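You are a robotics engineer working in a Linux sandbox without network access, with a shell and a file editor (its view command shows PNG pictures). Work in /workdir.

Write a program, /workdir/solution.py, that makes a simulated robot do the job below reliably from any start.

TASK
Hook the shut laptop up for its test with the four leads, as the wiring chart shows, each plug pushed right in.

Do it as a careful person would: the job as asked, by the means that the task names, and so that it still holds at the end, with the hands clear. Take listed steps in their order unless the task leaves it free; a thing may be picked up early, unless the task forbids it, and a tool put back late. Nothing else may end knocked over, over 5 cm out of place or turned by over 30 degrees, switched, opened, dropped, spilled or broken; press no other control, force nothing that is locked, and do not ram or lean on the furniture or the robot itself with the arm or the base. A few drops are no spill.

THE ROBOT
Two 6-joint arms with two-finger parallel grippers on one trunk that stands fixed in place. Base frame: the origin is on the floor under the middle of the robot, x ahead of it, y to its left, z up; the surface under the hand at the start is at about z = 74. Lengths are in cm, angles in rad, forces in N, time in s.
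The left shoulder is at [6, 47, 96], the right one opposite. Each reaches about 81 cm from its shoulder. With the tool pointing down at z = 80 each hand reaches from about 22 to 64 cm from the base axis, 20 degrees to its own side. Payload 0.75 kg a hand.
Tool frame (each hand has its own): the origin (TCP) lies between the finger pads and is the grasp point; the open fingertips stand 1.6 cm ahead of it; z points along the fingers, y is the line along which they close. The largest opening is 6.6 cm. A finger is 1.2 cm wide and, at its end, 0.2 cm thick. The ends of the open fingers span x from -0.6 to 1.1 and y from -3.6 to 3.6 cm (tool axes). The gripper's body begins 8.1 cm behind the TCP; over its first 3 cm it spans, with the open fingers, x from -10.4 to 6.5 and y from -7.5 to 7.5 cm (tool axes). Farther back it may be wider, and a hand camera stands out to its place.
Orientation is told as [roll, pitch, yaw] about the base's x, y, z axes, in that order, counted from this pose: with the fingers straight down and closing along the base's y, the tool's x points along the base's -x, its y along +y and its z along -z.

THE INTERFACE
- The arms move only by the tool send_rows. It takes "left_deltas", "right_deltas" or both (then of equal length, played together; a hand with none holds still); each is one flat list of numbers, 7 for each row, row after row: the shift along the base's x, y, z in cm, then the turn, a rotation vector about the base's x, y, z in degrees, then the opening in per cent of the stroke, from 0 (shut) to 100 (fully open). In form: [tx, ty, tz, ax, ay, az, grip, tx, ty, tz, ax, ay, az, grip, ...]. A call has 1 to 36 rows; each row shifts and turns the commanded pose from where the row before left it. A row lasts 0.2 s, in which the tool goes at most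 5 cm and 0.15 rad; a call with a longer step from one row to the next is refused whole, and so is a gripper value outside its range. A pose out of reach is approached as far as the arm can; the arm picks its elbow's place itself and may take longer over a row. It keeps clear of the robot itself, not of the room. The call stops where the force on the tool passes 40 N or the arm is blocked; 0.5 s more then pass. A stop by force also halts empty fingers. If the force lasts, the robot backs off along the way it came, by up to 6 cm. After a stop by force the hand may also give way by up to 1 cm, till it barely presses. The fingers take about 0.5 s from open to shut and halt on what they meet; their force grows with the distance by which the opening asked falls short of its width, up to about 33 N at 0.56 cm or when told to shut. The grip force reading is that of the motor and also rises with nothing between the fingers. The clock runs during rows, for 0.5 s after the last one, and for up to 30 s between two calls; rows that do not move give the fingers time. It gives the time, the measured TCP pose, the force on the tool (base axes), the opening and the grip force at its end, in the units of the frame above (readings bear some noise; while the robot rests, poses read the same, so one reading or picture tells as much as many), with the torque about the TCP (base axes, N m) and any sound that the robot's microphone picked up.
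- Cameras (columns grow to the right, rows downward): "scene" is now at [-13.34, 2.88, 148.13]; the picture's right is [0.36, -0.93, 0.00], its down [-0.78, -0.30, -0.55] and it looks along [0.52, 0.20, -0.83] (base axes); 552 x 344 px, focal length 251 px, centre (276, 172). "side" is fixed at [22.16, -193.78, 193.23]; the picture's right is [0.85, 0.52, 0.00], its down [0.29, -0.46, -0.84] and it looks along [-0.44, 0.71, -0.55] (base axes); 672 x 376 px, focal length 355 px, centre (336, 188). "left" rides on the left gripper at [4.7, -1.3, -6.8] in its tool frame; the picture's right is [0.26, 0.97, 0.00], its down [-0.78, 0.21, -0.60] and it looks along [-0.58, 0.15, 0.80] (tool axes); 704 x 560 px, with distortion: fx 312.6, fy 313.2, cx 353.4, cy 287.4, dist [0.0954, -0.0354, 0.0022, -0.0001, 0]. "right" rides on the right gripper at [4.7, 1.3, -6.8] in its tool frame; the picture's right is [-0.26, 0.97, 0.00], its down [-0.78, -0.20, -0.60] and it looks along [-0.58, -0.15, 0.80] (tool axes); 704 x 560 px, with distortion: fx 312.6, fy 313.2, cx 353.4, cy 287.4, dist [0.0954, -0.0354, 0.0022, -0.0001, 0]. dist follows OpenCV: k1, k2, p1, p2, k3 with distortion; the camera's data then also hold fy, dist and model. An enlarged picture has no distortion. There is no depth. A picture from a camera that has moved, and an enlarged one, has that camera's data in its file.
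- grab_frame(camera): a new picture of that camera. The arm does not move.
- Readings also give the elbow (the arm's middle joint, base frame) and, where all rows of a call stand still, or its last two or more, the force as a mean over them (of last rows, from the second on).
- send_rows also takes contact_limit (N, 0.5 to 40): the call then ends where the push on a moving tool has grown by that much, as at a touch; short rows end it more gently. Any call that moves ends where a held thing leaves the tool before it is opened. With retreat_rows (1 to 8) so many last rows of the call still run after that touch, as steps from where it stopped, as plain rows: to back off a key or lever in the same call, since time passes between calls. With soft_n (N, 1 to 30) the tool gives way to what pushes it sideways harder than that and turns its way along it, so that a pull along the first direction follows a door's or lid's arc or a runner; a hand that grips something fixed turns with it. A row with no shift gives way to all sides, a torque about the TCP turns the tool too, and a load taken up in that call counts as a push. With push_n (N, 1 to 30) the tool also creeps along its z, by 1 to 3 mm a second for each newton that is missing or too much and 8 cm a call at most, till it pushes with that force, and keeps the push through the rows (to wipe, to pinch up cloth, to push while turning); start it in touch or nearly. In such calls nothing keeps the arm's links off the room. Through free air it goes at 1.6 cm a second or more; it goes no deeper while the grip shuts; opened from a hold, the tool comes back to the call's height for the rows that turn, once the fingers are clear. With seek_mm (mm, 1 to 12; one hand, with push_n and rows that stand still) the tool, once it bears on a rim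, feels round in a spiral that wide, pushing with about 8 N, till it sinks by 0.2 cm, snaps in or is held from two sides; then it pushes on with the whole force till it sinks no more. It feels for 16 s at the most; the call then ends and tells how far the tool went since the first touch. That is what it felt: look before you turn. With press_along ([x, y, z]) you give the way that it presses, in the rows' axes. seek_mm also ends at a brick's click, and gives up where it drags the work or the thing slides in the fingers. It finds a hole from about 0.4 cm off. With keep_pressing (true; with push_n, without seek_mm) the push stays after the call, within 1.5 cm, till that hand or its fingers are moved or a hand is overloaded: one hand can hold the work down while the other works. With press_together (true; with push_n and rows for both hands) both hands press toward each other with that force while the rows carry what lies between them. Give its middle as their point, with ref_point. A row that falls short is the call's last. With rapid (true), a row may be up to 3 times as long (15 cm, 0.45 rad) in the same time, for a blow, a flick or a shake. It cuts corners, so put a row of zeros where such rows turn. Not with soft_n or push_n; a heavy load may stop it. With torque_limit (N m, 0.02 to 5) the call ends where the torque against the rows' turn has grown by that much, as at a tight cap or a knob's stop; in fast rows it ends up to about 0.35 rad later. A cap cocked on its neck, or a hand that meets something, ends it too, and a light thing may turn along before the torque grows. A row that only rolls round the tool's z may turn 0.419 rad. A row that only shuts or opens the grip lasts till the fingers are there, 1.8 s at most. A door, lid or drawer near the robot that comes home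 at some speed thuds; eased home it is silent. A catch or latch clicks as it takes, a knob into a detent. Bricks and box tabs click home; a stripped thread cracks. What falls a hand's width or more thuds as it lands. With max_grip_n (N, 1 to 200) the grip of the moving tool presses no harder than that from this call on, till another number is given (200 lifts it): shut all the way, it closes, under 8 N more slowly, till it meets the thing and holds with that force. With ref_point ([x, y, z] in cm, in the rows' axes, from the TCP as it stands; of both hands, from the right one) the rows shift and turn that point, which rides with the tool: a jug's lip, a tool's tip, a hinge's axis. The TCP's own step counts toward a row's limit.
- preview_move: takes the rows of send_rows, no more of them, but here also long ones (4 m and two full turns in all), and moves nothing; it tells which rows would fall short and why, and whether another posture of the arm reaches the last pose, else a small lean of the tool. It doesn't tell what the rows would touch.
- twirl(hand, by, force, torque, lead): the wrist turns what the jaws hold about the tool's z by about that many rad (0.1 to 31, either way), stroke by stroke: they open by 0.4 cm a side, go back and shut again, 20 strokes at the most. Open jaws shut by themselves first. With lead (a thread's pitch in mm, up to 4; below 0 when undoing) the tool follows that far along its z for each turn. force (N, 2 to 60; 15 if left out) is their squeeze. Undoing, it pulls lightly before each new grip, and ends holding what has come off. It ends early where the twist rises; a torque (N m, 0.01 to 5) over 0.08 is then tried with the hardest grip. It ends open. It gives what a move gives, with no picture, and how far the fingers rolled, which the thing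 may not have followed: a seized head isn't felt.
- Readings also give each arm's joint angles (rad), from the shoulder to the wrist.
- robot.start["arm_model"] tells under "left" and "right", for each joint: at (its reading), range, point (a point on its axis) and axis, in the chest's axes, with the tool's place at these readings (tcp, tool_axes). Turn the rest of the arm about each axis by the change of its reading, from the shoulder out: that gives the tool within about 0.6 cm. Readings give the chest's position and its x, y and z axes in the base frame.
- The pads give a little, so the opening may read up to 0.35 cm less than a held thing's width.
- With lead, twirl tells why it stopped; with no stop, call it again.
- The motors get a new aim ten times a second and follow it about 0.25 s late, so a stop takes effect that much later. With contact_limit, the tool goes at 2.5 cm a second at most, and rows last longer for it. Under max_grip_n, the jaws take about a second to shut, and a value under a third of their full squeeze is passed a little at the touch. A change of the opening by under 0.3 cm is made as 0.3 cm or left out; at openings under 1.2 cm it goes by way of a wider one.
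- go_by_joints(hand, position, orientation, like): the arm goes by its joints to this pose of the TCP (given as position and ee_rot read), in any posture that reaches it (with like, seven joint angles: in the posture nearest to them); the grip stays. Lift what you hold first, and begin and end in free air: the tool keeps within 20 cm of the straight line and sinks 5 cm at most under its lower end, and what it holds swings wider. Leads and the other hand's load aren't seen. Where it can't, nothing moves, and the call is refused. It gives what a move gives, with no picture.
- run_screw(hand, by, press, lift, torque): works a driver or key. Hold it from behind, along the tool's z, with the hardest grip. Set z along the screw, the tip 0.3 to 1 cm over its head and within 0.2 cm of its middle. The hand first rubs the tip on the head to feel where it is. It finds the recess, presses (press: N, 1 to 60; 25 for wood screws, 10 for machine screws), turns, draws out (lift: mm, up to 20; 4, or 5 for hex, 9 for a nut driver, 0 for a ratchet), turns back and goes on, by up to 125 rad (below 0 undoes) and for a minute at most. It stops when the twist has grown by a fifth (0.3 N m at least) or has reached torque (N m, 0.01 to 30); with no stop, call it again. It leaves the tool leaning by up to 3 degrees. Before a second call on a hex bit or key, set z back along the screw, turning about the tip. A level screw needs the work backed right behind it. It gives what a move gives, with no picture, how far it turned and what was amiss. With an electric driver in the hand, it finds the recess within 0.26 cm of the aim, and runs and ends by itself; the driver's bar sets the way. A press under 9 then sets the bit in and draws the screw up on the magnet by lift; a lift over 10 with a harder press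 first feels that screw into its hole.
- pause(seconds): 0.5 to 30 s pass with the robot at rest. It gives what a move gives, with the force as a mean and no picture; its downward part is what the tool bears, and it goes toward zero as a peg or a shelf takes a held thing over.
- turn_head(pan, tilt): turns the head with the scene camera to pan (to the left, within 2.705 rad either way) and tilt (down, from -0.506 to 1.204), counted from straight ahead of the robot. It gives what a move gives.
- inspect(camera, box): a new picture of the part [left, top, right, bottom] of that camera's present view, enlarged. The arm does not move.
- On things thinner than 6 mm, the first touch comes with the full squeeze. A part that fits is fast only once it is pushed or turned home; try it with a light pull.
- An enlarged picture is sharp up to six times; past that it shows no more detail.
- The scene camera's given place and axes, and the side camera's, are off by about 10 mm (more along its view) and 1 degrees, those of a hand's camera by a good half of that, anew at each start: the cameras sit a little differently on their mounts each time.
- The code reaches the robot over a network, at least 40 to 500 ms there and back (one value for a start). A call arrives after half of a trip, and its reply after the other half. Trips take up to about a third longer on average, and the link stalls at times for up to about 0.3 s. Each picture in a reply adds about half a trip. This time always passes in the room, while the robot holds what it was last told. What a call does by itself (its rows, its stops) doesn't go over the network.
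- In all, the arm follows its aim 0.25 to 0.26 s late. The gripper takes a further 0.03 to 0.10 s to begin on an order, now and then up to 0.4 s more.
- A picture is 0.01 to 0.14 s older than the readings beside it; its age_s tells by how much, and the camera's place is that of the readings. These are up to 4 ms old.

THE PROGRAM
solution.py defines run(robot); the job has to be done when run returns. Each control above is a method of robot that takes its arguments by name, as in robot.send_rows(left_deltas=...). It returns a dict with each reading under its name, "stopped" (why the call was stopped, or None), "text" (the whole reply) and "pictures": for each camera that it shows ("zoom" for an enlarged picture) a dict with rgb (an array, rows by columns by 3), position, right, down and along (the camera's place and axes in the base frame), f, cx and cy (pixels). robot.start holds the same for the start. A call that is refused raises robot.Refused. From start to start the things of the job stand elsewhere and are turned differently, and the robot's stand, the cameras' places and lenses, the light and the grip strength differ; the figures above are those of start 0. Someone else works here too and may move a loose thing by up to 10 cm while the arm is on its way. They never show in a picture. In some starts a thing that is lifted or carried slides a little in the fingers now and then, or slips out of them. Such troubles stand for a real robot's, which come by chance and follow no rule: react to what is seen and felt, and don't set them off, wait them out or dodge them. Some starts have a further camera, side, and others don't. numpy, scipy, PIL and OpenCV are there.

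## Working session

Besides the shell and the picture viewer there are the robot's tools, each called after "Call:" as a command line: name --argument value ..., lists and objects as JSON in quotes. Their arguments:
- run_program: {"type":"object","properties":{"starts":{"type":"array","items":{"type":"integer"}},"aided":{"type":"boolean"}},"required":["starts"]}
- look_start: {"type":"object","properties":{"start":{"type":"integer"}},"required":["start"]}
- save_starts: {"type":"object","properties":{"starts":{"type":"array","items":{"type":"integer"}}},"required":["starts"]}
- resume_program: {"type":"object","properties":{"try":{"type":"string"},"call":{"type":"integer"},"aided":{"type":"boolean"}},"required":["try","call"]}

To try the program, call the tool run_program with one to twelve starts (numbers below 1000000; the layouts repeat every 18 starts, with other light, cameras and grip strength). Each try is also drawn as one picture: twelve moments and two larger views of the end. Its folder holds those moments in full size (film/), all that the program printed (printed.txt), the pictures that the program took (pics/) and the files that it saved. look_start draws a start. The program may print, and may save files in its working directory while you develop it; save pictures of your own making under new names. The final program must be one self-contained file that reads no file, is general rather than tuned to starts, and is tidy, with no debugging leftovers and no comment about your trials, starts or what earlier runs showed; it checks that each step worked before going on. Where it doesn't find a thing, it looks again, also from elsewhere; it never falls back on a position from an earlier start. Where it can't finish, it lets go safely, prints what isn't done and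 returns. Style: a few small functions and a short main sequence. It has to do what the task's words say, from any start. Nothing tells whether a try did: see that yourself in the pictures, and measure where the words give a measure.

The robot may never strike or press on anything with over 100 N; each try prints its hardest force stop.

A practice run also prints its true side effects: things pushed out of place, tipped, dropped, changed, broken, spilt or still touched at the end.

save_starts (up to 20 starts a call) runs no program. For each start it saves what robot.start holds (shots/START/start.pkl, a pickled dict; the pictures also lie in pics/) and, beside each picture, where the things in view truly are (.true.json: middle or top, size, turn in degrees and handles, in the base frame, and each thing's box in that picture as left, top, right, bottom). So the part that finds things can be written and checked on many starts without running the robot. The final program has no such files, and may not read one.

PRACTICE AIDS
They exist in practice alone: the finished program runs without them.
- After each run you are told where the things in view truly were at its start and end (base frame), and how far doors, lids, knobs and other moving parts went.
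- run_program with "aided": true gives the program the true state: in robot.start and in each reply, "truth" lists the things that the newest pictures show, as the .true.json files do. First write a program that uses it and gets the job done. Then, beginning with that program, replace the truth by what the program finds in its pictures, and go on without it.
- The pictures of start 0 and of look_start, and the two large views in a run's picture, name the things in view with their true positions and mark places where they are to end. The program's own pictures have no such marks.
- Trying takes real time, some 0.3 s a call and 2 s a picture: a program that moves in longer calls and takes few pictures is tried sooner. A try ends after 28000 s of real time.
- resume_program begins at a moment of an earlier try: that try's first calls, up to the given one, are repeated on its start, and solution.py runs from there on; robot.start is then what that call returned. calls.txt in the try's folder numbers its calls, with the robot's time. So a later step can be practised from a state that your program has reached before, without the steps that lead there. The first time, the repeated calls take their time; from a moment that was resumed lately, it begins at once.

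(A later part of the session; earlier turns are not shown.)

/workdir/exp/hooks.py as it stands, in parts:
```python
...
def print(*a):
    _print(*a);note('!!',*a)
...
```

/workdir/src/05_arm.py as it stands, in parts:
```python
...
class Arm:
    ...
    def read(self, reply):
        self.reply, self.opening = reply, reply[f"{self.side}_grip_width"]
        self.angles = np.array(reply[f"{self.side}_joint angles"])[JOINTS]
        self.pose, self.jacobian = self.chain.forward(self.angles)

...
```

```bash
cd /workdir; cat src/03_model.py src/04_find.py
```

```text
# ---------------------------------------------------------------- the shapes of the things
# The board's frame lies on the middle of its top: x away from the robot, y to the left.
# A plug's frame lies on the front of its body, a socket's on its mouth; x is the way in.

BODY, CONE = 2.8, 1.0
MIDDLE = frame((-BODY / 2, 0, 0))
BLACK, SHEEN, BEIGE, WOOD = (40, 40, 42), (72, 70, 70), (175, 162, 135), (105, 75, 55)


class Lead:
    """A kind of lead: its colour, its plugs' body (width, height), tip and socket's mouth."""

    def __init__(self, name, colour, body, tip, mouth):
        self.name, self.colour, self.mouth = name, colour, mouth
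        (self.width, self.height), (*self.shell, self.tip) = body, tip
        self.solids = self.plug_at(np.eye(4))

    def plug_at(self, pose):
        wide, high = self.shell
        body = box((-BODY, 0), (-self.width / 2, self.width / 2), (-self.height / 2, self.height / 2), 0.2)
        cone = [section(-BODY, 0.77, None), section(-BODY - CONE, 0.53, None)]
        tip = [section(0, wide, high), section(self.tip - 0.17, wide, high), section(self.tip, wide - 0.26, high and high - 0.26)]
        cable = [section(-BODY - CONE - length, 0.42, None) for length in (0, 0.5)]
        parts = [(body, self.colour, 1), (cone, self.colour, 1), (tip, METAL, 0.5), (cable, self.colour, 0)]
        return [Solid(apply(pose, np.vstack(corners)), colour, weight, 0.1) for corners, colour, weight in parts]


POWER = Lead("black power", (45, 43, 46), (1.29, 1.2), (0.55, None, 1.0), (0.55, None))
NETWORK = Lead("yellow network", (215, 175, 30), (1.48, 1.3), (1.18, 0.79, 1.3), (1.22, 0.8))
DATA = Lead("blue data", (45, 100, 185), (1.69, 1.0), (1.22, 0.45, 0.9), (1.3, 0.52))
VIDEO = Lead("red video", (205, 50, 45), (1.99, 1.1), (1.41, 0.44, 0.9), (1.43, 0.45))
LEADS = [POWER, NETWORK, DATA, VIDEO]


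class Socket:
    def __init__(self, name, lead, x, y, z):
        self.name, self.lead, self.pose = name, lead, frame((x, y, z))
        self.plug, (wide, high) = lead.plug_at(self.pose), lead.mouth
        self.solids = [
            Solid(np.vstack([section(x - d, wide + 0.1, high and high + 0.1, y, z) for d in (0, 0.004)]), (170,) * 3, 0),
            Solid(np.vstack([section(x - d, wide, high, y, z) for d in (0, 0.008)]), (35, 32, 30), 3, 0.1)]


SOCKETS = {name: Socket(name, *rest) for name, *rest in [
    ("laptop POWER", POWER, -3.5, 8.1, 3.3), ("laptop NETWORK", NETWORK, -3.5, 2.7, 3.3),
    ("laptop DATA", DATA, -3.5, -2.7, 3.3), ("laptop VIDEO", VIDEO, -3.5, -8.1, 3.3),
    ("12 V", POWER, 5.8, 38.9, 3.77), ("19 V", POWER, 5.8, 34.1, 3.77),
    ("PORT 1", NETWORK, 5.8, 26.2, 3.47), ("PORT 2", NETWORK, 5.8, 22.6, 3.47), ("PORT 3", NETWORK, 5.8, 19.0, 3.47),
    ("DATA", DATA, 5.8, -20.2, 3.47), ("CHARGE", DATA, 5.8, -25.0, 3.47),
    ("IN 1", VIDEO, 5.8, -34.1, 3.47), ("IN 2", VIDEO, 5.8, -38.9, 3.47)]}


def brackets(xs, ys, length, thickness, height):
    """The corner brackets whose outsides span xs and ys."""
    for (x, inward_x), (y, inward_y) in itertools.product(zip(xs, (1, -1)), zip(ys, (1, -1))):
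        for deep, wide in ((length, thickness), (thickness, length)):
            corners = box((x, x + inward_x * deep), (y, y + inward_y * wide), (0, height))
            yield Solid(corners, (42, 42, 43), 1 if inward_x > 0 else 0.2)


def device_solids(y, width, height, colour):
    return [Solid(box((5.8, 15.8), (y - width / 2, y + width / 2), (0, height), 0.3), colour, 0.3),
            *brackets((5.28, 16.32), (y - width / 2 - 0.52, y + width / 2 + 0.52), 1.9, 0.5, 2.1)]


GROUND = [Solid(box((-22, 24), (-60, 60), (-2, -0.8)), WOOD, 0, 50),
          Solid(box((-17, 17), (-44, 44), (-0.8, 0)), BEIGE, 0.3, 0.5)]
LAPTOP = [Solid(box((-3.5, 15.5), (-14, 14), (2.4, 5.4), 0.4), (55, 58, 66), 0.3),
          Solid(box((-3.02, 15.02), (-13.52, 13.52), (0, 2.4)), (60, 57, 55)),
          Solid(box((2.6, 6), (-3.5, 3.5), (5.3, 5.41)), (245, 238, 175), 0.3),
          *brackets((-4.22, 16.22), (-14.72, 14.72), 3.1, 0.7, 3.26)]
DEVICES = [*device_solids(36.5, 11.2, 6.6, (95, 108, 120)), *device_solids(22.6, 12.4, 5.8, (35, 65, 120)),
           *device_solids(-22.6, 11.2, 6.0, (200, 200, 200)), *device_solids(-36.5, 11.2, 5.9, (45, 45, 50)),
           Solid(box((11, 12.5), (-26.2, -19), (6, 11.8)), (170, 175, 185), 0, 9),
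           Solid(box((11.5, 15), (-42.8, -30.2), (5.9, 14.6)), (25, 25, 25), 0, 9)]
BENCH = GROUND + LAPTOP + DEVICES + [solid for socket in SOCKETS.values() for solid in socket.solids]


# Slices through a finger in the tool's frame: x, z, and the inner and outer y beyond the opening.
FINGER_END = [(0.68, 1.7, 0, 0.18), (-0.31, 1.68, 0, 0.18)]
FINGER_ROOT = [(1.62, -3, 0.5, 2.27), (-1.97, -3, 0.46, 2.27)]
FINGER_SHANK = [(2, -8, 0.9, 3.4), (-3.7, -8, 0.9, 3.4)]
FINGER_HUMP = [(2.3, -3.8, 0.57, 2.4), (2.95, -4.9, 0.68, 2.4), (3.2, -8, 0.95, 2.4), (0, -8, 0.95, 2.4)]


def finger_solids(opening):
    parts = [(FINGER_END + FINGER_ROOT, 1, 0.1), (FINGER_ROOT + FINGER_SHANK, 0, 9), (FINGER_ROOT[:1] + FINGER_HUMP, 0, 9)]
    return [Solid([(x, side * (y + opening / 2), z) for x, z, *ys in slices for y in ys], BLACK, weight, spacing)
            for side in (1, -1) for slices, weight, spacing in parts]


def finger_points(opening):
    """Points along the outer edges of both fingers."""
    slices = np.vstack([*np.linspace(FINGER_END, FINGER_ROOT, 6), *np.linspace(FINGER_ROOT, FINGER_SHANK, 4), FINGER_HUMP])
    return np.array([(x, side * (y + opening / 2), z) for x, z, _, y in slices for side in (1, -1)])


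# ---------------------------------------------------------------- finding the board and the plugs

TABLE_Z = 74.0
CELL = 0.125
MAP = np.stack(np.meshgrid(np.arange(-24, 8, CELL), np.arange(-58, 58, CELL), [0.6], indexing="ij"), -1)[:, :, 0]


def rough_board(view):
    """The board's pose in the base frame at which its pattern of colours suits the picture best."""
    points = np.array(list(itertools.product(np.arange(-19, 18, 2.5), np.arange(-47, 48, 2.5), [50.0])))
    drops = np.array([solid.reach(points, -Z[None]) for solid in BENCH])
    points[:, 2] -= drops.min(0)
    wanted = np.array([solid.colour for solid in BENCH])[drops.argmin(0)]
    places = [level((x, y, TABLE_Z + 0.8), direction * DEG)
              for x in np.arange(28, 68, 1.5) for y in np.arange(-27, 27, 1.5) for direction in range(-12, 13, 4)]
    seen = view.tones_at(view.pixels(np.array([apply(inv(view.pose) @ place, points) for place in places])))
    seen = unit((seen - seen.mean(1, keepdims=True)).reshape(len(places), -1))
    return places[np.argmax(seen @ (wanted - wanted.mean(0)).ravel())]


def colour_map(view, board, blocks):
    """For each cell of MAP the lead whose colour it has; -1 for none.

    board is the bench's pose in the camera's frame, blocks are the corners of things that hide it."""
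    points, eye = apply(board, MAP), inv(board)[:3, 3]
    hidden = (~view.shows(points)).astype(np.uint8)
    for corners in blocks:
        rays = corners - eye
        shadow = eye + rays * (eye[2] - 0.6) / np.maximum(-rays[:, 2:], 0.5)
        cells = ((shadow - MAP[0, 0])[:, 1::-1] / CELL).astype(np.int32)
        cv2.fillConvexPoly(hidden, cv2.convexHull(cells), 1)
    hidden = cv2.dilate(hidden, np.ones((3, 3))) > 0
    tones = view.tones_at(view.pixels(points))
    on_board = ~hidden & (abs(MAP[..., 0]) < 17) & (abs(MAP[..., 1]) < 44)
    if on_board.any():
        tones += tone(BEIGE) - np.median(tones[on_board], axis=0)
    vivid = tone([lead.colour for lead in LEADS])
    pale = (vivid[1:] + tone(BEIGE)) / 2 + 0.05
    colours = np.vstack([vivid, tone(SHEEN), pale, tone([BEIGE, WOOD, np.multiply(BEIGE, 0.6)])])
    nearest = norm((tones[:, :, None] - colours) @ (np.eye(3) - 0.2), axis=-1).argmin(-1)
    return np.where(hidden | (nearest >= 2 * len(LEADS)), -1, nearest % len(LEADS))


def thick_spots(mask):
    """The middles of the parts of mask that are thicker than a cable, and no thicker than a plug."""
    mask = cv2.morphologyEx(mask.astype(np.uint8), cv2.MORPH_CLOSE, np.ones((3, 3)))
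    depth = cv2.GaussianBlur(cv2.distanceTransform(mask, cv2.DIST_L2, 5) * CELL, (0, 0), 2)
    peaks = np.argwhere((depth == cv2.dilate(depth, np.ones((5, 5)))) & (depth > 0.33) & (depth < 1.6))
    for row, column in sorted(peaks, key=lambda cell: -depth[tuple(cell)]):
        if depth[row, column]:
            yield MAP[row, column]
            cv2.circle(depth, (int(column), int(row)), int(1.2 / CELL), 0, -1)


def likeness(mask, lead, pose):
    """How much the mask looks like a plug at pose: coloured on its body and cable, not before or beside it."""
    def cover(xs, ys, pick):
        points = apply(pose, [(x, y, 0) for x in np.linspace(*xs, 6) for y in ys])
        cells = np.clip(((points - MAP[0, 0])[:, :2] / CELL).round().astype(int), 0, np.array(mask.shape) - 1)
        return pick(mask[tuple(cells.T)].reshape(6, -1), axis=1).mean()

    side = lead.width / 2 + 0.8
    return (cover((-2.5, -0.3), (-0.3, 0, 0.3), np.mean) + cover((-5, -3.2), np.arange(-0.4, 0.5, 0.1), np.max)
            - cover((0.7, 2.5), (-0.3, 0, 0.3), np.max) - cover((-2.5, 0), (-side, side), np.mean)) / 2


def plugs_in(view, board, lead, colours):
    """The plugs of lead that lie on the board or the table."""
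    mask, doubt = colours == LEADS.index(lead), spread(0.5, 0.5, 0.1, 0.03, 0.03, 0.25)
    for x, y, _ in thick_spots(mask):
        floor = 0 if abs(x) < 17.5 and abs(y) < 44.5 else -0.8
        guesses = [level((x, y, floor + lead.height / 2), angle * DEG) @ inv(MIDDLE) for angle in range(0, 360, 12)]
        guesses.sort(key=lambda guess: -likeness(mask, lead, guess))
        tries = [fit(view, board @ guess, lead.solids, doubt, MIDDLE[:3, 3], [(board, GROUND)], span=0.7)
                 for guess in guesses[:5] if likeness(mask, lead, guess) > 0.3]
        if tries:
            seen = max(tries, key=lambda one: one.match + likeness(mask, lead, inv(board) @ one.pose))
            trace("found", view, seen, lead.solids, [(board, GROUND)])
            note("found", "%.2f %.2f" % (seen.match, likeness(mask, lead, inv(board) @ seen.pose)), (inv(board) @ seen.pose)[:2, 3])
            if seen.match > 0.55 and likeness(mask, lead, inv(board) @ seen.pose) > 0.4:
                yield seen._replace(pose=inv(board) @ seen.pose)


class Bench:
    """What is known of the bench, and what the head's camera sees of it while the arms are parked."""

    def __init__(self, robot):
        self.robot, self.board, self.plugged = robot, None, []

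    def solids(self):
        return BENCH + [solid for socket in self.plugged for solid in socket.plug]

    def look(self):
        """Find the board. Its pose in the base frame is levelled about the camera."""
        for pan in (0.0, 0.3, -0.3):
            self.robot.turn_head(pan=pan, tilt=0.87)
            self.view = view = View(self.robot.grab_frame(camera="scene")["pictures"]["scene"])
            guess = inv(view.pose) @ rough_board(view)
            seen = fit(view, guess, BENCH, spread(2, 2, 2, 0.015, 0.015, 0.04), search=2, span=0.5)
            trace("board", view, seen, BENCH, ())
            if seen.match > 0.55:
                self.seen, eye = view.pose @ seen.pose, view.pose[:3, 3]
                upright = turn(np.cross(self.seen[:3, 2], Z))
                board = level(eye + upright @ (self.seen[:3, 3] - eye), heading(self.seen))
                if self.board is None or norm(gap(board, self.board) * (1, 1, 0, 0, 0, 40)) > 1.5:
                    note("board", board[:3, 3], heading(board))
                    self.board = board
                return
        raise Trouble("the board is not to be seen")

    def zoom(self, point, width):
        """An enlarged view of about that many cm around a point, and the board's pose in it."""
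        middle = apply(inv(self.view.pose) @ self.seen, point)
        half = self.view.size / self.view.size[0] * width / 2 * self.view.f / middle[2]
        centre = np.clip(self.view.pixels(middle), half, self.view.size - half)
        corners = np.r_[centre - half, centre + half].astype(int).tolist()
        view = View(self.robot.inspect(camera="scene", box=corners)["pictures"]["zoom"])
        seen = fit(view, inv(view.pose) @ self.seen, self.solids(), spread([0.3] * 3, [0.005] * 3), point, search=4)
        trace("zoom", view, seen, self.solids(), ())
        return view, seen.pose

    def plug_in(self, socket):
        """The pose of the plug that sticks in socket, be it only with its tip; None if there is none."""
        lead = socket.lead
        view, board = self.zoom(apply(socket.pose, (-2, 0, -1)), 32)
        doubt = spread(0.3, 0.05, 0.05, 0.01, 0.06, 0.04)
        tries = [fit(view, board @ socket.pose @ frame((-out, 0, 0)), lead.solids, doubt, others=[(board, BENCH)], span=0.4)
                 for out in (0, 0.4, 0.8)]
        seen = max(tries, key=lambda one: one.match)
        trace("socket", view, seen, lead.solids, [(board, BENCH)])
        note("socket", socket.name, "%.2f" % seen.match, g6(gap(socket.pose, inv(board) @ seen.pose)))
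        return inv(board) @ seen.pose if seen.match > 0.6 else None

    def survey(self):
        """Views of where the leads lie, each with the board's pose in it and with what else is in the way."""
        return [(*self.zoom(np.array([-5, y, 0]), 48), []) for y in (31, 0, -31)]

    def loose_plugs(self, lead, sights):
        """The poses of the loose plugs of lead that a survey shows, the clearest first."""
        blocks = LAPTOP + DEVICES + [solid for socket in self.plugged for solid in socket.plug]
        self.clutter, found = np.zeros(MAP.shape[:2], bool), []
        for view, board, in_the_way in sights:
            colours = colour_map(view, board, [solid.corners for solid in blocks] + in_the_way)
            self.clutter |= (colours >= 0) & (colours != LEADS.index(lead))
            found += plugs_in(view, board, lead, colours)
        poses = []
        for seen in sorted(found, key=lambda one: -one.match):
            if all(norm(gap(seen.pose @ MIDDLE, other @ MIDDLE)[:3]) > 1.3 for other in poses):
                poses.append(seen.pose)
        return poses[:2 - sum(socket.lead is lead for socket in self.plugged)]

    def clutter_at(self, pose):
        """How many square cm of other leads lie where a plug at pose and the fingers would be."""
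        local = apply(inv(pose), MAP[self.clutter])
        return ((abs(local[:, 0] + 1.3) < 3) & (abs(local[:, 1]) < 2.2)).sum() * CELL ** 2
```

```bash
cd /workdir; cat src/05_arm.py src/06_hand.py
```

```text
# ---------------------------------------------------------------- one arm

JOINTS = [0, 1, 3, 4, 5, 6]
ELBOW, STRETCHED = 2, 0.25
STROKE = 6.6
DOWN = np.diag([-1.0, 1.0, -1.0])
STICKING = np.array([4.5, 11.5, 7.5, 1.5, 1.5, 3.5]) / 1000
STIFFNESS = np.array([90, 250, 220, 62, 115, 40]) * 100
WAIST_GIVE = 0.108


class Chain:
    """The kinematics of an arm."""

    def __init__(self, start, side):
        model, chest = start["arm_model"][side], np.array(start["chest position"])
        self.at, self.limits = np.array(model["at"])[JOINTS], np.array(model["range"])[JOINTS].T
        self.limits[0, ELBOW] = STRETCHED
        self.points, self.axes = np.array(model["point"])[JOINTS] + chest, unit(np.array(model["axis"])[JOINTS])
        self.tool = frame(model["tcp"] + chest, Rotation.from_matrix(np.transpose(model["tool_axes"])).as_matrix())

    def forward(self, angles):
        """The tool's pose and its Jacobian."""
        pose, points, axes = np.eye(4), [], []
        for point, axis, spin in zip(self.points, self.axes, turn(self.axes * (angles - self.at)[:, None])):
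            points.append(apply(pose, point))
            axes.append(pose[:3, :3] @ axis)
            pose = pose @ frame(point - spin @ point, spin)
        pose = pose @ self.tool
        return pose, np.vstack([np.cross(axes, pose[:3, 3] - points).T, np.transpose(axes)])

    def solve(self, goal, angles):
        """Joint angles near the given ones that reach goal, or come nearest to it."""
        for _ in range(40):
            pose, jacobian = self.forward(angles)
            step = np.linalg.lstsq(jacobian, gap(goal, pose), rcond=None)[0]
            angles = angles + step / max(1, abs(step).max() / 0.3)
            angles[ELBOW] = max(angles[ELBOW], STRETCHED)
            if abs(step).max() < 1e-5:
                break
        return angles

    def posture(self, goal):
        """The joint angles for goal with the elbow up, and how far (rad) they keep from all limits."""
        way, ahead = goal[:3, 3] - self.points[1], -goal[:3, 0]
        waist = -np.arctan2(way[1], way[0])
        angles = self.solve(goal, np.array([waist, 0.4, 1.2, 0, 1.4, waist + np.arctan2(ahead[1], ahead[0])]))
        angles = (angles + np.pi) % (2 * np.pi) - np.pi
        if norm(gap(goal, self.forward(angles)[0])) > 0.01:
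            return angles, -1.0
        return angles, min(*(angles - self.limits[0]), *(self.limits[1] - angles), angles[4], 1.9 - abs(angles[3]))


class Arm:
    """Moves a soft arm whose joints stick. Poses here are those that its motors tell."""

    def __init__(self, robot, side):
        self.robot, self.side, self.chain = robot, side, Chain(robot.start, side)
        self.grip = 100.0
        self.read(robot.start)
        self.restart_aim()

    def read(self, reply):
        self.reply, self.opening = reply, reply[f"{self.side}_grip_width"]
        self.angles = np.array(reply[f"{self.side}_joint angles"])[JOINTS]
        self.pose, self.jacobian = self.chain.forward(self.angles)

    def restart_aim(self):
        self.aim = self.angles
        self.lag = np.c_[np.zeros(6), STICKING]
        self.doubt = np.array([np.diag([0.02, 0.3 * band]) ** 2 for band in STICKING])

    def rows_to(self, aim, speed):
        """Rows that lead the command in a straight line to the pose of the joint angles aim."""
        step = gap(self.chain.forward(aim)[0], self.chain.forward(self.aim)[0])
        swing = max(norm(step[3:]), *abs(aim - self.aim)[:3])
        count = int(max(norm(step[:3]) / 0.2 / speed, swing / min(0.14, speed * 0.012))) + 1
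        self.aim = aim
        return [[*step[:3] / count, *step[3:] / count / DEG, self.grip]] * count

    def send(self, aims, speed=10.0, rest=0):
        rows = [row for aim in aims for row in self.rows_to(aim, speed)] + [[0] * 6 + [self.grip]] * rest
        for first in range(0, len(rows), 36):
            deltas = np.ravel(rows[first:first + 36]).tolist()
            try:
                self.read(self.robot.send_rows(**{f"{self.side}_deltas": deltas}))
            except self.robot.Refused as refusal:
                self.restart_aim()
                raise Trouble(f"the {self.side} arm refused a move: {refusal}") from refusal
            if self.reply["stopped"]:
                self.restart_aim()
                raise Trouble(f"the {self.side} arm was stopped: {self.reply['stopped']}")

    def step_to(self, goal, speed=10.0):
        """One move to goal. Each joint's aim is set beyond it by the lag seen so far."""
        before, target = self.angles, self.chain.solve(goal, self.angles)
        way = np.sign(target - before) * (abs(target - before) > 0.0008)
        middle = target + self.lag[:, 0]
        self.send([middle, middle + way * self.lag[:, 1]], speed)
        note_step(self, goal, before, target, way)
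        self.learn_lag(self.angles - before, way)

    def sweep(self, goals, speed):
        """A long move through those goals that are in reach; the wrist turns the way that its joints allow."""
        if self.chain.posture(goals[-1])[1] < 0:
            raise Trouble(f"the {self.side} arm does not reach that far")
        path, pose = [self.angles], self.pose
        for goal in goals:
            start, (target, margin) = path[-1], self.chain.posture(goal)
            if margin < 0:
                continue
            count = int(max(norm(gap(goal, pose)[:3]) / 4.5, abs(target - start).max() / 0.13)) + 1
            for share in np.arange(1, count) / count:
                between = self.chain.forward(start + share * (target - start))[0]
                between[:3, 3] = pose[:3, 3] + share * (goal[:3, 3] - pose[:3, 3])
                angles = self.chain.solve(between, path[-1])
                if abs(angles - path[-1]).max() < 0.6:
                    path.append(angles)
            path.append(target)
            pose = goal
        self.send([angles + self.lag[:, 0] for angles in path[1:]], speed)
        self.doubt[:, 0, 0] += 0.01 ** 2

    def press(self, goal, force, point):
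        """Aim for goal and push there with force (N, base axes) at a point in the tool's frame.

        What is too much for the waist is taken off it by a share of force along the arm."""
        target = self.chain.solve(goal, self.angles)
        way = np.clip((target - self.angles) / 0.003, -1, 1)
        give = (self.jacobian[:3] + np.cross(self.jacobian[3:].T, self.pose[:3, :3] @ point).T) / STIFFNESS
        waist = force @ give[:, 0]
        force = force - Y * (waist - np.clip(waist, -WAIST_GIVE, WAIST_GIVE)) / give[1, 0]
        self.send([target + self.lag[:, 0] + way * self.lag[:, 1] + force @ give], 4, rest=2)

    def learn_lag(self, change, way):
        """A Kalman filter for each joint's sag and for the band in which it sticks."""
        for joint, (lag, doubt) in enumerate(zip(self.lag, self.doubt)):
            doubt += np.diag([0.001 + 0.02 * norm(change), 0.0002]) ** 2
            side = np.sign(change[joint]) if abs(change[joint]) > max(0.002, 0.5 * lag[1]) else way[joint]
            if side:
                effect = np.array([1, side])
                surprise = self.aim[joint] - self.angles[joint] - effect @ lag
                doubt[0, 0] += max(0, abs(surprise) - 0.012) ** 2
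                gain = doubt @ effect / (effect @ doubt @ effect + 0.0025 ** 2)
                lag += gain * surprise
                doubt -= np.outer(gain, effect @ doubt)
            lag[1] = np.clip(lag[1], 0.3 * STICKING[joint], 2.5 * STICKING[joint])

    def set_opening(self, opening):
        self.grip = float(np.clip(100 * opening / STROKE, 0, 100))
        self.send([], rest=3)


# ---------------------------------------------------------------- an arm with its camera

CLOSE_UP = [212, 150, 492, 373]
PALM = np.array([*itertools.product(np.linspace(-10.4, 6.5, 8), np.linspace(-7.5, 7.5, 7), [-8.1]), (5.5, 0, -6)])

# Places to look from: x, y (towards the hand's own side), z and the tool's lean in degrees.
FINGER_VIEWS = [(-12, 27, 9, -20), (-12, 33, 9, -20), (-13, 21, 9, -15), (-9, 30, 10, -8), (-14, 12, 9, -20)]
BENCH_VIEWS = [(-14, 16, 14, 25), (-12, 22, 22, 20), (-9, 16, 18, 15), (-12, 8, 20, 20)]
SURVEY_VIEWS = [(-13, 38, 17, 5), (-7, 28, 17, 5), (-15, 22, 17, 5), (-13, 10, 17, 12), (-13, -2, 17, 12)]


def tool_pose(position, lean=0.0, direction=0.0):
    """The tool with its fingers down and leaning forward; direction 0 looks along x."""
    return level(position, direction) @ frame(rotation=turn(-Y * lean) @ DOWN)


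class Offsets:
    """A Kalman filter for why the tool is not where the motors tell: offsets of the six joints,
    of the board's pose and of the camera's, and a rest that holds for one place only."""

    START = spread([0.012] * 3, [0.035] * 3, [1.3] * 3, [0.012] * 3, [0.15] * 3, [0.007] * 3)
    DRIFT = spread([0.0003] * 6, [0.015] * 3, [0.0003] * 3, [0.0] * 6)
    REST = spread([0.12] * 3, [0.005] * 3)

    def __init__(self):
        self.values, self.doubt = np.zeros(18), self.START
        self.rest, self.place = np.zeros(6), np.zeros(3)

    def predict(self, told, jacobian):
        """The step from the told pose to the true one (board's frame), and its covariance."""
        lever = np.eye(6)
        lever[:3, 3:] = np.cross(np.eye(3), told[:3, 3]).T
        self.effect = np.c_[jacobian, lever, np.kron(np.eye(2), told[:3, :3])]
        near = np.exp(-norm(told[:3, 3] - self.place) / 10)
        return self.effect @ self.values + near * self.rest, self.effect @ self.doubt @ self.effect.T + self.REST

    def learn(self, told, jacobian, error, doubt):
        expected = self.predict(told, jacobian)[1]
        gain = self.doubt @ self.effect.T @ inv(expected + doubt)
        self.values = self.values + gain @ (error - self.effect @ self.values)
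        self.doubt = self.doubt - gain @ self.effect @ self.doubt + self.DRIFT
        self.rest, self.place = error - self.effect @ self.values, told[:3, 3]


class Hand(Arm):
    """An arm that finds out by its camera where it truly is. Poses are in the board's frame."""

    def __init__(self, robot, side, bench):
        super().__init__(robot, side)
        self.bench, self.sign = bench, 1 if side == "left" else -1
        self.seats = [inv(self.pose) @ View(robot.start["pictures"][side]).pose]
        self.mount, self.offsets = self.seats[0], Offsets()
        self.lead, self.held = None, None

    def state(self):
        """The told pose and the Jacobian in the board's frame."""
        back = inv(self.bench.board)
        return back @ self.pose, np.kron(np.eye(2), back[:3, :3]) @ self.jacobian

    @property
    def error(self):
        return self.offsets.predict(*self.state())[0]

    @property
    def tool(self):
        return moved(self.state()[0], self.error)

    @property
    def plug(self):
        return self.tool @ self.held

    def told(self, goal):
        """What the motors tell when the tool is at goal."""
        return self.bench.board @ moved(goal, -self.error)

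    def ease(self, goal, opening):
        """How well the tool can be at goal: above 0 where it is in reach and clear of the devices."""
        margin = min(self.chain.posture(self.told(goal))[1] - 0.06, 0.25)
        if margin < 0:
            return margin
        points = apply(goal, np.vstack([PALM, finger_points(opening)]))
        return min(margin, *(0.3 * (solid.heights(points).max(1).min() - 0.15) for solid in LAPTOP + DEVICES))

    def go(self, goal, within=np.inf, speed=8.0):
        """Move to goal, and correct till the tool is within that many cm of it."""
        for _ in range(5):
            self.step_to(self.told(goal), speed)
            if norm(gap(goal, self.tool) * (1, 1, 1, 3, 3, 3)) < within:
                break

    def travel(self, *goals):
        self.sweep([self.told(goal) for goal in goals], 9 if self.lead else 20)
        self.go(goals[-1])

    def park(self):
        rise = [raised(self.pose, height) for height in (3.5, 7) if self.pose[2, 3] < TABLE_Z + 16]
        self.sweep(rise + [tool_pose((24, 58 * self.sign, TABLE_Z + 30))], 22)
        return True

    def picture(self):
        """A view from the hand. The arm creeps, so its pose is taken anew from the camera's."""
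        view = View(self.robot.grab_frame(camera=self.side)["pictures"][self.side])
        self.seats.append(inv(self.chain.forward(self.angles)[0]) @ view.pose)
        self.pose = view.pose @ inv(median_pose(self.seats))
        return view

    def close_up(self):
        return View(self.robot.inspect(camera=self.side, box=CLOSE_UP)["pictures"]["zoom"])

    def tour(self, places):
        """Stop at each of places that is in easy reach."""
        for x, y, z, lean in places:
            place = tool_pose((x, y * self.sign, z), lean * DEG)
            if self.ease(place, STROKE) > 0.05:
                self.travel(place)
                yield

    def find_mount(self):
        """Find the camera's place on the hand by its views of the fingers over the bare board."""
        backdrop = [(np.eye(4), [Solid(box((-99, 99), (-99, 99), (30, 31)), BEIGE, 0, 200)])]
        seat, fits = self.seats[0], []
        for opening in (5.6, 4.0, 2.3):
            self.set_opening(opening)
            view, fingers = self.picture(), finger_solids(self.opening)
            fits.append(fit(view, inv(seat), fingers, spread([0.6] * 3, [0.005] * 3), seat[:3, 3], backdrop, 4))
            trace("calibrate", view, fits[-1], fingers, backdrop)
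        self.mount = median_pose([inv(seen.pose) for seen in fits])
        self.lens = frame(rotation=self.close_up().pose[:3, :3].T @ view.pose[:3, :3])
        note("mount", [round(seen.match, 2) for seen in fits], [round(norm(gap(inv(seen.pose), self.mount)), 2) for seen in fits])
        return np.median([seen.match for seen in fits]) > 0.8

    def calibrate(self):
        self.offsets = Offsets()
        if not any(self.find_mount() for _ in self.tour(FINGER_VIEWS)):
            raise Trouble(f"the {self.side} camera does not show the fingers")
        self.grip = 100.0
        if not any(attempt(self.locate, 0.8) for _ in self.tour(BENCH_VIEWS)):
            raise Trouble(f"the {self.side} hand does not find its place")

    def locate(self, least_match=0.45):
        """Correct the tool's pose by a view of the bench; return that view."""
        view, camera, solids = self.picture(), inv(self.mount), self.bench.solids()
        others = [(camera, finger_solids(self.opening))] + ([(camera @ self.held, self.lead.solids)] if self.lead else [])
        tool, doubt = self.tool, self.offsets.predict(*self.state())[1]
        seen = fit(view, camera @ inv(tool), solids, doubt, tool[:3, 3], others, 5 * (doubt.trace() > 0.1))
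        if seen.match < 0.7:
            wider = fit(view, camera @ inv(tool), solids, 9 * doubt, tool[:3, 3], others, 4)
            seen = wider if wider.match > max(seen.match + 0.2, 0.75) else seen
        trace("locate", view, seen, solids, others, self, camera @ inv(tool), doubt)
        if seen.match < least_match:
            raise Trouble(f"the {self.side} camera does not show the bench")
        self.offsets.learn(*self.state(), gap(inv(seen.pose) @ camera, self.state()[0]), seen.doubt)
        return view

    def survey(self):
        """Like the survey of the bench, but from close above this hand's half of it."""
        sights = []
        for _ in self.tour(SURVEY_VIEWS):
            view, fingers = self.locate(), finger_solids(self.opening)
            sights.append((view, inv(self.tool @ self.mount), [apply(self.tool, solid.corners) for solid in fingers]))
        self.park()
        return sights

    def spot(self, lead, guess, doubt, view=None, search=0):
        """The pose of the plug near guess, from view or else from a close-up.

        Where the plug would hardly stand out from its backdrop, guess holds."""
        camera = inv(self.mount) if view else self.lens @ inv(self.mount)
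        view, board = view or self.close_up(), camera @ inv(self.tool)
        others = [(camera, finger_solids(self.opening)), (board, self.bench.solids())]
        if view.shows(apply(board @ guess, MIDDLE[:3, 3])) and len(visible_edges(view, board @ guess, lead.solids, others)) < 25:
            note("few edges")
            return guess
        for widen, blur in ((1, search), (2, 6), (4, 8)):
            seen = fit(view, board @ guess, lead.solids, widen ** 2 * doubt, MIDDLE[:3, 3], others, blur)
            trace("plug", view, seen, lead.solids, others)
            if seen.match > 0.6:
                return inv(board) @ seen.pose
        raise Trouble(f"the {lead.name} plug is not where it was expected")

    def held_plug(self):
        """Look where the plug in the fingers is."""
        if abs(self.opening - self.lead.width) > 0.4:
            raise Trouble(f"the {self.lead.name} plug is not in the fingers")
        return self.see_plug(spread(0.15, 0.07, 0.15, 0.02, 0.05, 0.02))

    def see_plug(self, doubt, search=0):
        self.locate()
        pose = self.spot(self.lead, self.plug, doubt, search=search)
        self.held = inv(self.tool) @ pose
        return pose
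```

```bash
cd /workdir; cat src/07_skills.py src/09_main.py; cat exp/hooks.py; cat summ.py
```

```text
# ---------------------------------------------------------------- choosing a hand and a grasp

ROOM = 1.3
CARRY_Z, LANE_X = 6.5, -10.5
HOME = 0.13


def grasp(lead, lean):
    """The tool's pose in the plug's frame: fingers on its sides, the camera over its cable."""
    pose = tool_pose((0, 0, 0), lean * DEG)
    pose[:3, 3] = np.array([-2.05, 0, 0.17 - lead.height / 2]) - pose[:3, :3] @ (0.68, 0, 1.7)
    return pose


def grasps(lead, *more_leans):
    """The grasps that serve to plug in, the best first."""
    return [grasp(lead, lean) for lean in (18, 24, 12, 30, *more_leans)]


def best_way(hands, lead, poses, choices):
    """The hand and grasp that suit all these poses of a plug best, and how well."""
    best = -1.0, None, None
    for (rank, choice), hand in itertools.product(enumerate(choices), hands):
        ease = min(hand.ease(pose @ choice, lead.width + ROOM) for pose in poses)
        if ease > 0 and ease * 0.9 ** rank > best[0]:
            best = ease * 0.9 ** rank, hand, choice
    return best


def relay_place(hand, hands, socket):
    """A free place on the board to which hand can bring its plug, and from which it can be plugged in."""
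    lead, slant = socket.lead, np.clip(heading(hand.plug) / 2, -45 * DEG, 45 * DEG)
    ways = [(other, choice) for choice in grasps(lead) for other in hands if other.ease(socket.pose @ choice, lead.width + ROOM) > 0]

    def ease(place):
        take = [max((other.ease(level(place[:3, 3], angle) @ choice, lead.width + ROOM) for other, choice in ways), default=-1)
                for angle in (0, slant)]
        return min(hand.ease(place @ inv(hand.held), lead.width + ROOM), *take, 0.2)

    places = [level((x, y, lead.height / 2), slant) for x in (-9, -12) for y in range(-18, 19, 2)]
    rated = [(ease(place), 0.04 * hand.bench.clutter_at(place) + 0.002 * norm(gap(place, socket.pose)[:2]), place) for place in places]
    margin, _, place = max(rated, key=lambda one: one[0] - one[1] if one[0] > 0 else -9)
    if margin <= 0:
        raise Trouble(f"no hand can bring the {lead.name} plug to {socket.name}")
    return place


# ---------------------------------------------------------------- handling a plug

def hover(hand, lead, pose, choice):
    """Go over the plug that lies near pose, and see where it is."""
    hand.grip = 100 * (lead.width + ROOM) / STROKE
    hand.travel(raised(pose @ choice, 11), raised(pose @ choice, 6))
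    pose = hand.spot(lead, pose, spread(0.4, 0.4, 0.15, 0.03, 0.05, 0.1), hand.locate(), search=4)
    return come_closer(hand, lead, pose, raised(pose @ choice, 3))


def come_closer(hand, lead, pose, goal):
    hand.go(goal, 0.15)
    return hand.spot(lead, pose, spread(0.2, 0.2, 0.12, 0.03, 0.03, 0.04), hand.locate())


def pick(hand, lead, pose, choice):
    """Grip the plug over which the hand hovers."""
    for height, within in ((1.4, 0.25), (0, 0.15)):
        for _ in range(3):
            if norm(gap(raised(pose @ choice, height), hand.tool)[:3]) > within:
                pose = come_closer(hand, lead, pose, raised(pose @ choice, height))
    note("pick", g6(gap(pose @ choice, hand.tool)))
    hand.lead, hand.held = lead, inv(hand.tool) @ pose
    hand.held[1, 3] = 0
    hand.set_opening(0)
    hand.held_plug()
    note("held", hand.opening, g6(gap(choice @ hand.held, np.eye(4))))


def carry(hand, goal):
    """Bring the plug over goal; along the laptop, on a lane that keeps off the plugs in it."""
    ends, hold = (hand.plug, goal), inv(hand.held)
    start, goal = (level((*pose[:2, 3], CARRY_Z), heading(pose)) for pose in ends)
    lane = [level((min(pose[0, 3], LANE_X), pose[1, 3], CARRY_Z), heading(pose)) for pose in ends]
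    if min(abs(pose[1, 3]) for pose in ends) > 16.5:
        lane = []
    lane = [pose for pose in lane if hand.ease(pose @ hold, 0) > 0]
    hand.travel(*(pose @ hold for pose in [start, *lane, goal]))


def let_go(hand):
    hand.set_opening(hand.lead.width + 1.0)
    hand.lead = None


def put_down(hand, place):
    carry(hand, place)
    for height in (1.5, 0.1):
        hand.go(raised(place, height) @ inv(hand.held), 0.2, speed=5)
    let_go(hand)


# ---------------------------------------------------------------- plugging in

def before(socket, distance):
    """The plug's pose with its tip that far before the socket's mouth."""
    return socket.pose @ frame((-socket.lead.tip - distance, 0, 0))


def tip_gap(socket, plug):
    """The step from a plug's tip to the socket's mouth; its x is below 0 once the tip is in."""
    return gap(socket.pose, plug @ frame(X * socket.lead.tip))


def is_in(socket, plug):
    miss = tip_gap(socket, plug)
    return miss[0] < -0.2 and norm(miss[1:3]) < 0.6


def is_home(socket, plug):
    return is_in(socket, plug) and gap(socket.pose, plug)[0] < HOME


def can_insert(hand, socket):
    return hand.ease(socket.pose @ inv(hand.held), socket.lead.width) > -0.03


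def line_up(hand, socket):
    """Bring the tip to just before the socket's mouth."""
    for distance in (1.8, 0.9) + (0.4,) * 7:
        hand.go(before(socket, distance) @ inv(hand.held), 0.1 if distance < 1 else 0.4, speed=5)
        miss = tip_gap(socket, hand.held_plug())
        note("line", g6(miss))
        if distance < 0.5 and norm(miss[1:3]) < 0.09 and norm(miss[3:]) < 1.5 * DEG:
            return


def push(hand, socket, force, lead=0.3):
    """Aim deeper by lead, press with force (N, board's axes) and see where the plug gets."""
    tip = socket.lead.tip
    depth = min(max(-tip_gap(socket, hand.plug)[0], -0.05) + lead, tip)
    goal = hand.told(before(socket, -depth) @ inv(hand.held))
    hand.press(goal, hand.bench.board[:3, :3] @ force, apply(hand.held, X * tip))
    miss = tip_gap(socket, hand.held_plug())
    note("push", force, "%.2f" % (miss[0] + tip), g6(miss), hand.reply.get(hand.side + "_mean force"), heard(hand))
    return miss


def slide_in(hand, socket):
    """Press lightly, and slide the tip off the rim till it is in the mouth."""
    force, lead = np.zeros(3), 0.3
    for _ in range(7):
        miss = push(hand, socket, force, lead)
        caught = norm(miss[1:3]) > 0.07
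        if miss[0] < (-0.28 if caught else -0.15):
            return True
        if caught:
            force, lead = np.r_[2, force[1:] + 2 * unit(miss[1:3])], 0.15
        else:
            force, lead = X * min(force[0] + 4, 12), 0.3
    return False


def push_home(hand, socket):
    """Push harder step by step, till the plug's body meets the socket with a snap or under a firm push.

    A share of the push goes down, the more where it starts to lift the device."""
    down, snapped = 1.0, False
    for force in (8, 14, 20, 25, 29, 32, 36):
        miss = push(hand, socket, force * X - down * Z)
        down += 3 * (miss[2] < -0.12)
        snapped |= "snap" in str(hand.reply.get("heard"))
        if is_home(socket, hand.plug) and (snapped or force >= 29) or miss[0] > -0.15:
            break
    hand.press(hand.pose, 3 * hand.bench.board[:3, 0], np.zeros(3))


def release(hand, socket):
    """Let go of the plug in socket, and see that it stays home."""
    pose = hand.plug
    hand.set_opening(socket.lead.width + 1.0)
    hand.held = inv(hand.tool) @ pose
    try:
        pose = hand.see_plug(spread(0.2, 0.15, 0.22, 0.02, 0.03, 0.02))
    finally:
        hand.lead = None
    note("released", g6(gap(socket.pose, pose)))
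    if not is_home(socket, pose):
        raise Trouble(f"the plug is not home in {socket.name}")


def insert(hand, socket):
    """Plug the held plug into socket. A plug that has gone in is never pulled back."""
    for _ in range(4):
        if not can_insert(hand, socket):
            raise Trouble(f"the {socket.lead.name} plug has shifted in the fingers")
        try:
            if not is_in(socket, hand.plug):
                line_up(hand, socket)
            if is_in(socket, hand.plug) or slide_in(hand, socket):
                push_home(hand, socket)
        except Trouble as trouble:
            print(trouble)
        if is_home(socket, hand.held_plug()):
            return release(hand, socket)
    raise Trouble(f"the plug does not go into {socket.name}")


# ---------------------------------------------------------------- the job

# The sockets that the chart joins, in pairs. The front leads come first, so that no cable gets to lie on
# their plugs, and with their laptop ends, so that no loop is pulled tight around the board's corner.
WIRING = ["laptop POWER", "19 V", "laptop VIDEO", "IN 2", "PORT 2", "laptop NETWORK", "DATA", "laptop DATA"]


def lay_aside(hand, socket):
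    """Lay the held plug on the board before socket."""
    if norm(tip_gap(socket, hand.plug)[:3]) < 1.5:
        hand.go(frame(-1.5 * X) @ hand.tool, 0.4, speed=3)
    x, y = hand.plug[:2, 3]
    put_down(hand, level((min(x, -9 if abs(y) < 18 else 0), y, hand.lead.height / 2), heading(hand.plug)))


def clear(hand, socket):
    """Empty the hand and park it."""
    if hand.lead and hand.opening > 0.6 and not is_in(socket, hand.plug):
        attempt(lay_aside, hand, socket)
    if hand.lead:
        attempt(let_go, hand)
    any(attempt(hand.park) for _ in range(3))


def seat(hands, socket, pose):
    """Grip the plug that sticks in socket, and push it home."""
    _, hand, choice = best_way(hands, socket.lead, [socket.pose], grasps(socket.lead))
    if not hand:
        raise Trouble(f"no hand reaches {socket.name}")
    try:
        pose = hover(hand, socket.lead, pose, choice)
        note("seat", g6(gap(socket.pose, pose)))
        pick(hand, socket.lead, pose, choice)
        insert(hand, socket)
        return True
    finally:
        clear(hand, socket)


def choose_plug(hands, socket, poses):
    """One of the loose plugs at poses with a hand and a grasp; if possible, with those that can plug it in."""
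    lead = socket.lead
    note("loose", [(p[:3, 3].round(1).tolist(), round(heading(p) / DEG)) for p in poses])
    for pose in sorted(poses, key=lambda pose: -pose[0, 3] * socket.pose[0, 3]):
        for stations, choices in (([pose, socket.pose], grasps(lead)), ([pose], grasps(lead, 4))):
            _, hand, choice = best_way(hands, lead, stations, choices)
            if hand:
                note("way", hand.side, "%.2f" % _, np.arccos(-choice[2, 2]) / DEG)
                return pose, hand, choice
    raise Trouble(f"no loose {lead.name} plug is to be seen in reach")


def fetch_and_plug(hands, socket, poses):
    """One go with a loose plug. False if it has only been passed on to where a hand can use it."""
    pose, hand, choice = choose_plug(hands, socket, poses)
    try:
        pick(hand, socket.lead, hover(hand, socket.lead, pose, choice), choice)
        if not can_insert(hand, socket):
            place = relay_place(hand, hands, socket)
            note("relay", place[:3, 3], heading(place) / DEG)
            put_down(hand, place)
            return False
        carry(hand, before(socket, 2.3))
        hand.held_plug()
        insert(hand, socket)
        return True
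    finally:
        clear(hand, socket)


def one_go(bench, hands, socket, lookouts):
    """True once a plug has been seen home in socket. lookouts search for a loose one."""
    note("==", socket.name)
    bench.look()
    pose = bench.plug_in(socket)
    if pose is not None:
        return seat(hands, socket, pose)
    sights = [sight for lookout in lookouts for sight in lookout.survey()]
    return fetch_and_plug(hands, socket, bench.loose_plugs(socket.lead, sights))


def connect(bench, hands, socket):
    """Some goes at socket, the last ones after a search with the hands' cameras."""
    return any(attempt(one_go, bench, hands, socket, lookouts) for lookouts in 3 * [[bench]] + 2 * [hands])


def check(bench, slack):
    """Keep as plugged only those sockets in which the head's camera sees a plug, out by less than slack."""
    bench.look()
    poses = [bench.plug_in(socket) for socket in bench.plugged]
    bench.plugged = [socket for socket, pose in zip(bench.plugged, poses) if pose is not None and gap(socket.pose, pose)[0] < slack]


def set_up(bench, hands):
    for hand in hands:
        hand.park()
    bench.look()
    for hand in hands:
        hand.calibrate()
        hand.park()
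    return True


def run(robot):
    bench = Bench(robot)
    hands = [Hand(robot, side, bench) for side in ("left", "right")]
    todo = sockets = [SOCKETS[name] for name in WIRING]
    ready = any(attempt(set_up, bench, hands) for _ in range(3))
    for slack in (0.2, 0.35, 0.35) if ready else ():
        for socket in todo:
            if connect(bench, hands, socket):
                bench.plugged.append(socket)
        attempt(check, bench, slack)
        todo = [socket for socket in sockets if socket not in bench.plugged]
        if not todo:
            return print("All eight plugs are home.")
    print("Not done:", ", ".join(socket.name for socket in todo))
import pickle,time,os
np.set_printoptions(precision=2,suppress=True,linewidth=200)
NT=[0];SAVE=[True]
def note_step(h,goal,before,target,way):
    if STEPS: _print('[%d]'%NT[0],h.side,'miss',g6(gap(goal,h.pose)),'want',((target-before)*1000).round(),'err',((h.angles-target)*1000).round(),'sag',(h.lag[:,0]*1000).round(),'band',(h.lag[:,1]*1000).round(),file=STEPS,flush=True)
def trace(tag,view,seen,solids,others,hand=None,guess=None,spread=None):
    NT[0]+=1;pose,match=seen[:2]
    if not SAVE[0]: return
    if hand:
        cam=inv(hand.mount);j=gap(inv(pose)@cam,inv(guess)@cam)
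        if match<.6 or norm(j[:3])>.3: note('   locate %.2f sd %.2f jump'%(match,spread[:3,:3].trace()**.5),g6(j))
    if tag=='plug' and match<.7: note('   plug match %.2f'%match)
    if 0:
        pickle.dump(dict(jpg=cv2.imencode('.jpg',view.rgb,[1,98])[1],f=view.f,centre=view.centre,pose=pose,guess=guess,spread=spread,match=match,mount=hand.mount,opening=hand.opening,lead=hand.lead and LEADS.index(hand.lead),held=hand.held,told=hand.pose,angles=hand.angles,board=hand.overview.board,side=hand.side,plugged=[s.name for s in getattr(hand.overview,'plugged',[])]),open('f%03d.pkl'%NT[0],'wb'))
    im=(255*(view.rgb[:,:,::-1]/255.)**.7).astype(np.uint8).copy()
    edges=visible_edges(view,pose,solids,others)
    if len(edges):
        _,off,cl=find_steps(view,pose,edges,3)
        for (u,v),o,c in zip(view.pixels(apply(pose,edges[:,:3])),off,cl):
            cv2.circle(im,(int(round(u)),int(round(v))),1,(0,255,0) if abs(o)<2 and c>.15 else (0,0,255),-1)
    if view.size[1]>400: im=im[::-1,::-1].copy()
    cv2.putText(im,'%d %s %.2f'%(NT[0],tag,match),(5,18),0,.6,(0,255,255),2)
    cv2.imwrite('t%03d_%s.jpg'%(NT[0],tag),im)
def g6(g): return '[%5.2f %5.2f %5.2f|%4.1f %4.1f %4.1f]'%(*g[:3],*(g[3:]/DEG))

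TRUTH=[[]]
class Spy:
    def __init__(s,r): s.r=r;s.start=r.start;s.Refused=r.Refused
    def __getattr__(s,n):
        f=getattr(s.r,n)
        def g(**k):
            r=f(**k)
            if r.get('pictures') and r.get('truth'): TRUTH[0]=r['truth']
            return r
        return g
LOG=open('log.txt','w') if SAVE[0] and os.path.basename(os.getcwd())!='workdir' else None
STEPS=LOG and open("steps.txt","w")
_print=print
def note(*a):
    if LOG: _print('[%d]'%NT[0],*a,file=LOG,flush=True)
def print(*a):
    _print(*a);note('!!',*a)
def heard(h): return {k:v for k,v in h.reply.items() if not k.startswith(('left','right','chest','head','t','stopped','pict'))}
import sys,re,glob
for d in sys.argv[1:]:
    L=open(d+'/log.txt').read().splitlines();print('#####',d,L[0][4:40]);cur=''
    for l in L[1:]:
        n,_,t=l.partition(' ');w=t.split()
        if not w: continue
        if w[0]=='==':
            if cur and 'no loose' not in cur: print(cur)
            cur='%s %s:'%(n,t[3:]);nl=0
        elif w[0]=='way': cur+=' %s %s/%d'%(w[1][0].upper(),w[2],round(float(w[3])))
        elif w[0]=='line': nl+=1
        elif w[0]=='push':
            if nl: cur+=' L%d'%nl;nl=0
            m=re.match(r'push \[(.*?)\] (\S+) \[(.*?)\|',t);F=[float(x) for x in m[1].split()];v=[float(x) for x in m[3].split()]
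            lat=(v[1]**2+v[2]**2)**.5
            cur+=' %g%s:%s%s%s'%(F[0],'~' if F[0]==2 else '',m[2].replace('0.','.'),'(%d,%d)'%(v[1]*100,v[2]*100) if lat>.09 else '','*' if 'snap' in t else '')
        elif w[0]=='released': cur+=' => '+t[10:15]
        elif w[0]=='held':
            v=[float(x) for x in re.findall(r'-?\d+\.\d+',t.split('[')[1])]
            if max(map(abs,v[:3]))>.25 or max(map(abs,v[3:]))>3: cur+=' {%s}'%t
        elif w[0]=='socket':
            m=re.match(r'socket (.*) (\d\.\d\d) \[(.{5})',t)
            if .4<float(m[2])<.8 or float(m[2])>.8 and abs(float(m[3]))>.1: cur+=' <%s %s %s>'%(m[1].replace('laptop ','l'),m[2],m[3].strip())
        elif w[0]=='mount': cur+=' '+t if min(eval(t[6:].split('] ')[0]+']'))<.85 or max(map(float,re.findall(r'(\d\.\d+)',t.split('] ')[1])))>.12 else ''
        elif w[0] in('!!','relay','seat','board','slid','few'): cur+=' {%s %s}'%(n,t[:60])
        elif w[0]=='locate' and float(w[1])<.6: cur+=' {%s loc %s}'%(n,w[1])
        elif w[0]=='plug' and float(w[2])<.6: cur+=' {%s pm %s}'%(n,w[2])
    print(cur)
```

```bash
cd /workdir; ls runs | tail -30; cat > pushstat.py <<'E'
import sys,re,glob,collections
res=collections.defaultdict(list)
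for d in sys.argv[1:]:
    try: L=open(d+'/log.txt').read().splitlines()
    except: continue
    cur=None;seq=[];side='?'
    for l in L:
        n,_,t=l.partition(' ');w=t.split()
        if not w: continue
        if w[0]=='==': cur=t[3:];seq=[]
        elif w[0]=='way': side=w[1][0]
        elif w[0]=='push':
            m=re.match(r'push \[(.*?)\] (\S+) \[(.*?)\|',t);F=[float(x) for x in m[1].split()]
            seq.append((F[0],float(m[2]),'snap' in t))
        elif w[0]=='released':
            f=[s[0] for s in seq if s[1]<.13]
            res[cur].append('%s%s%d'%(d.split('start')[1]+':',side,f[0] if f else -1))
for k,v in res.items(): print(k,' '.join(v))
E
python3 pushstat.py runs/02[3-7]_start*
```

```text
021_start14
021_start2
021_start8
022_start13
022_start4
023_start2
023_start4
023_start5
023_start6
023_start7
023_start8
024_start0
024_start4
024_start7
024_start8
025_start13
025_start15
025_start16
025_start17
025_start4
025_start7
025_start8
025_start9
026_start20
026_start23
026_start30
027_start41
027_start44
027_start57
027_start72
19 V 2:l14 5:l20 6:l20 7:l25 8:l20 13:l20 15:l20 16:l20 17:l25 4:l14 7:l20 8:l20 9:l25 20:l14 23:l20 30:l25 41:l20 44:l25 57:l14 72:l14
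laptop POWER 2:l25 5:l20 6:l14 7:l25 8:r25 13:l14 13:r8 15:l14 16:l20 17:l20 4:l20 7:l25 8:r25 9:l20 9:l8 9:l8 20:l20 23:l20 30:l14 41:l20 44:r29 57:l20 72:l20
IN 2 2:r20 5:r25 6:r20 7:r14 8:r20 13:r20 15:r14 16:r25 17:r20 4:r20 7:r20 8:r14 9:r20 20:r14 23:r25 30:r20 41:r20 44:r20 57:r20 72:r20
laptop VIDEO 2:r25 5:r20 6:r25 7:r25 8:r20 13:r20 15:r20 16:r25 17:r29 4:r29 7:r25 8:r20 9:r20 20:r20 30:r25 41:r25 44:r20 57:r20 72:r36
PORT 2 2:l20 5:l20 6:l14 7:l20 8:l20 13:l20 15:l25 16:l20 17:l20 4:l25 7:l20 8:l20 9:l14 20:l29 23:l20 30:l20 41:l20 44:l20 57:l20 72:l20
laptop NETWORK 2:l20 5:l20 6:l20 7:l20 13:l20 15:l20 16:l20 17:l20 4:l20 7:l20 8:r20 9:l20 20:l20 23:r25 30:r14 41:l20 44:r20 57:l20 72:l20
DATA 2:r20 5:r14 6:r14 7:r14 8:r20 13:r20 15:r14 16:r14 17:r20 4:r20 7:r14 8:r20 9:r14 20:r14 23:r14 30:r20 41:r20 44:r20 57:r20 72:r20
laptop DATA 2:r20 5:r20 6:r20 7:r32 8:r20 13:r20 15:r14 16:r14 17:r14 4:r14 7:r25 8:r20 9:l25 20:l20 23:r20 41:r14 44:r20 57:l20 72:r20
```

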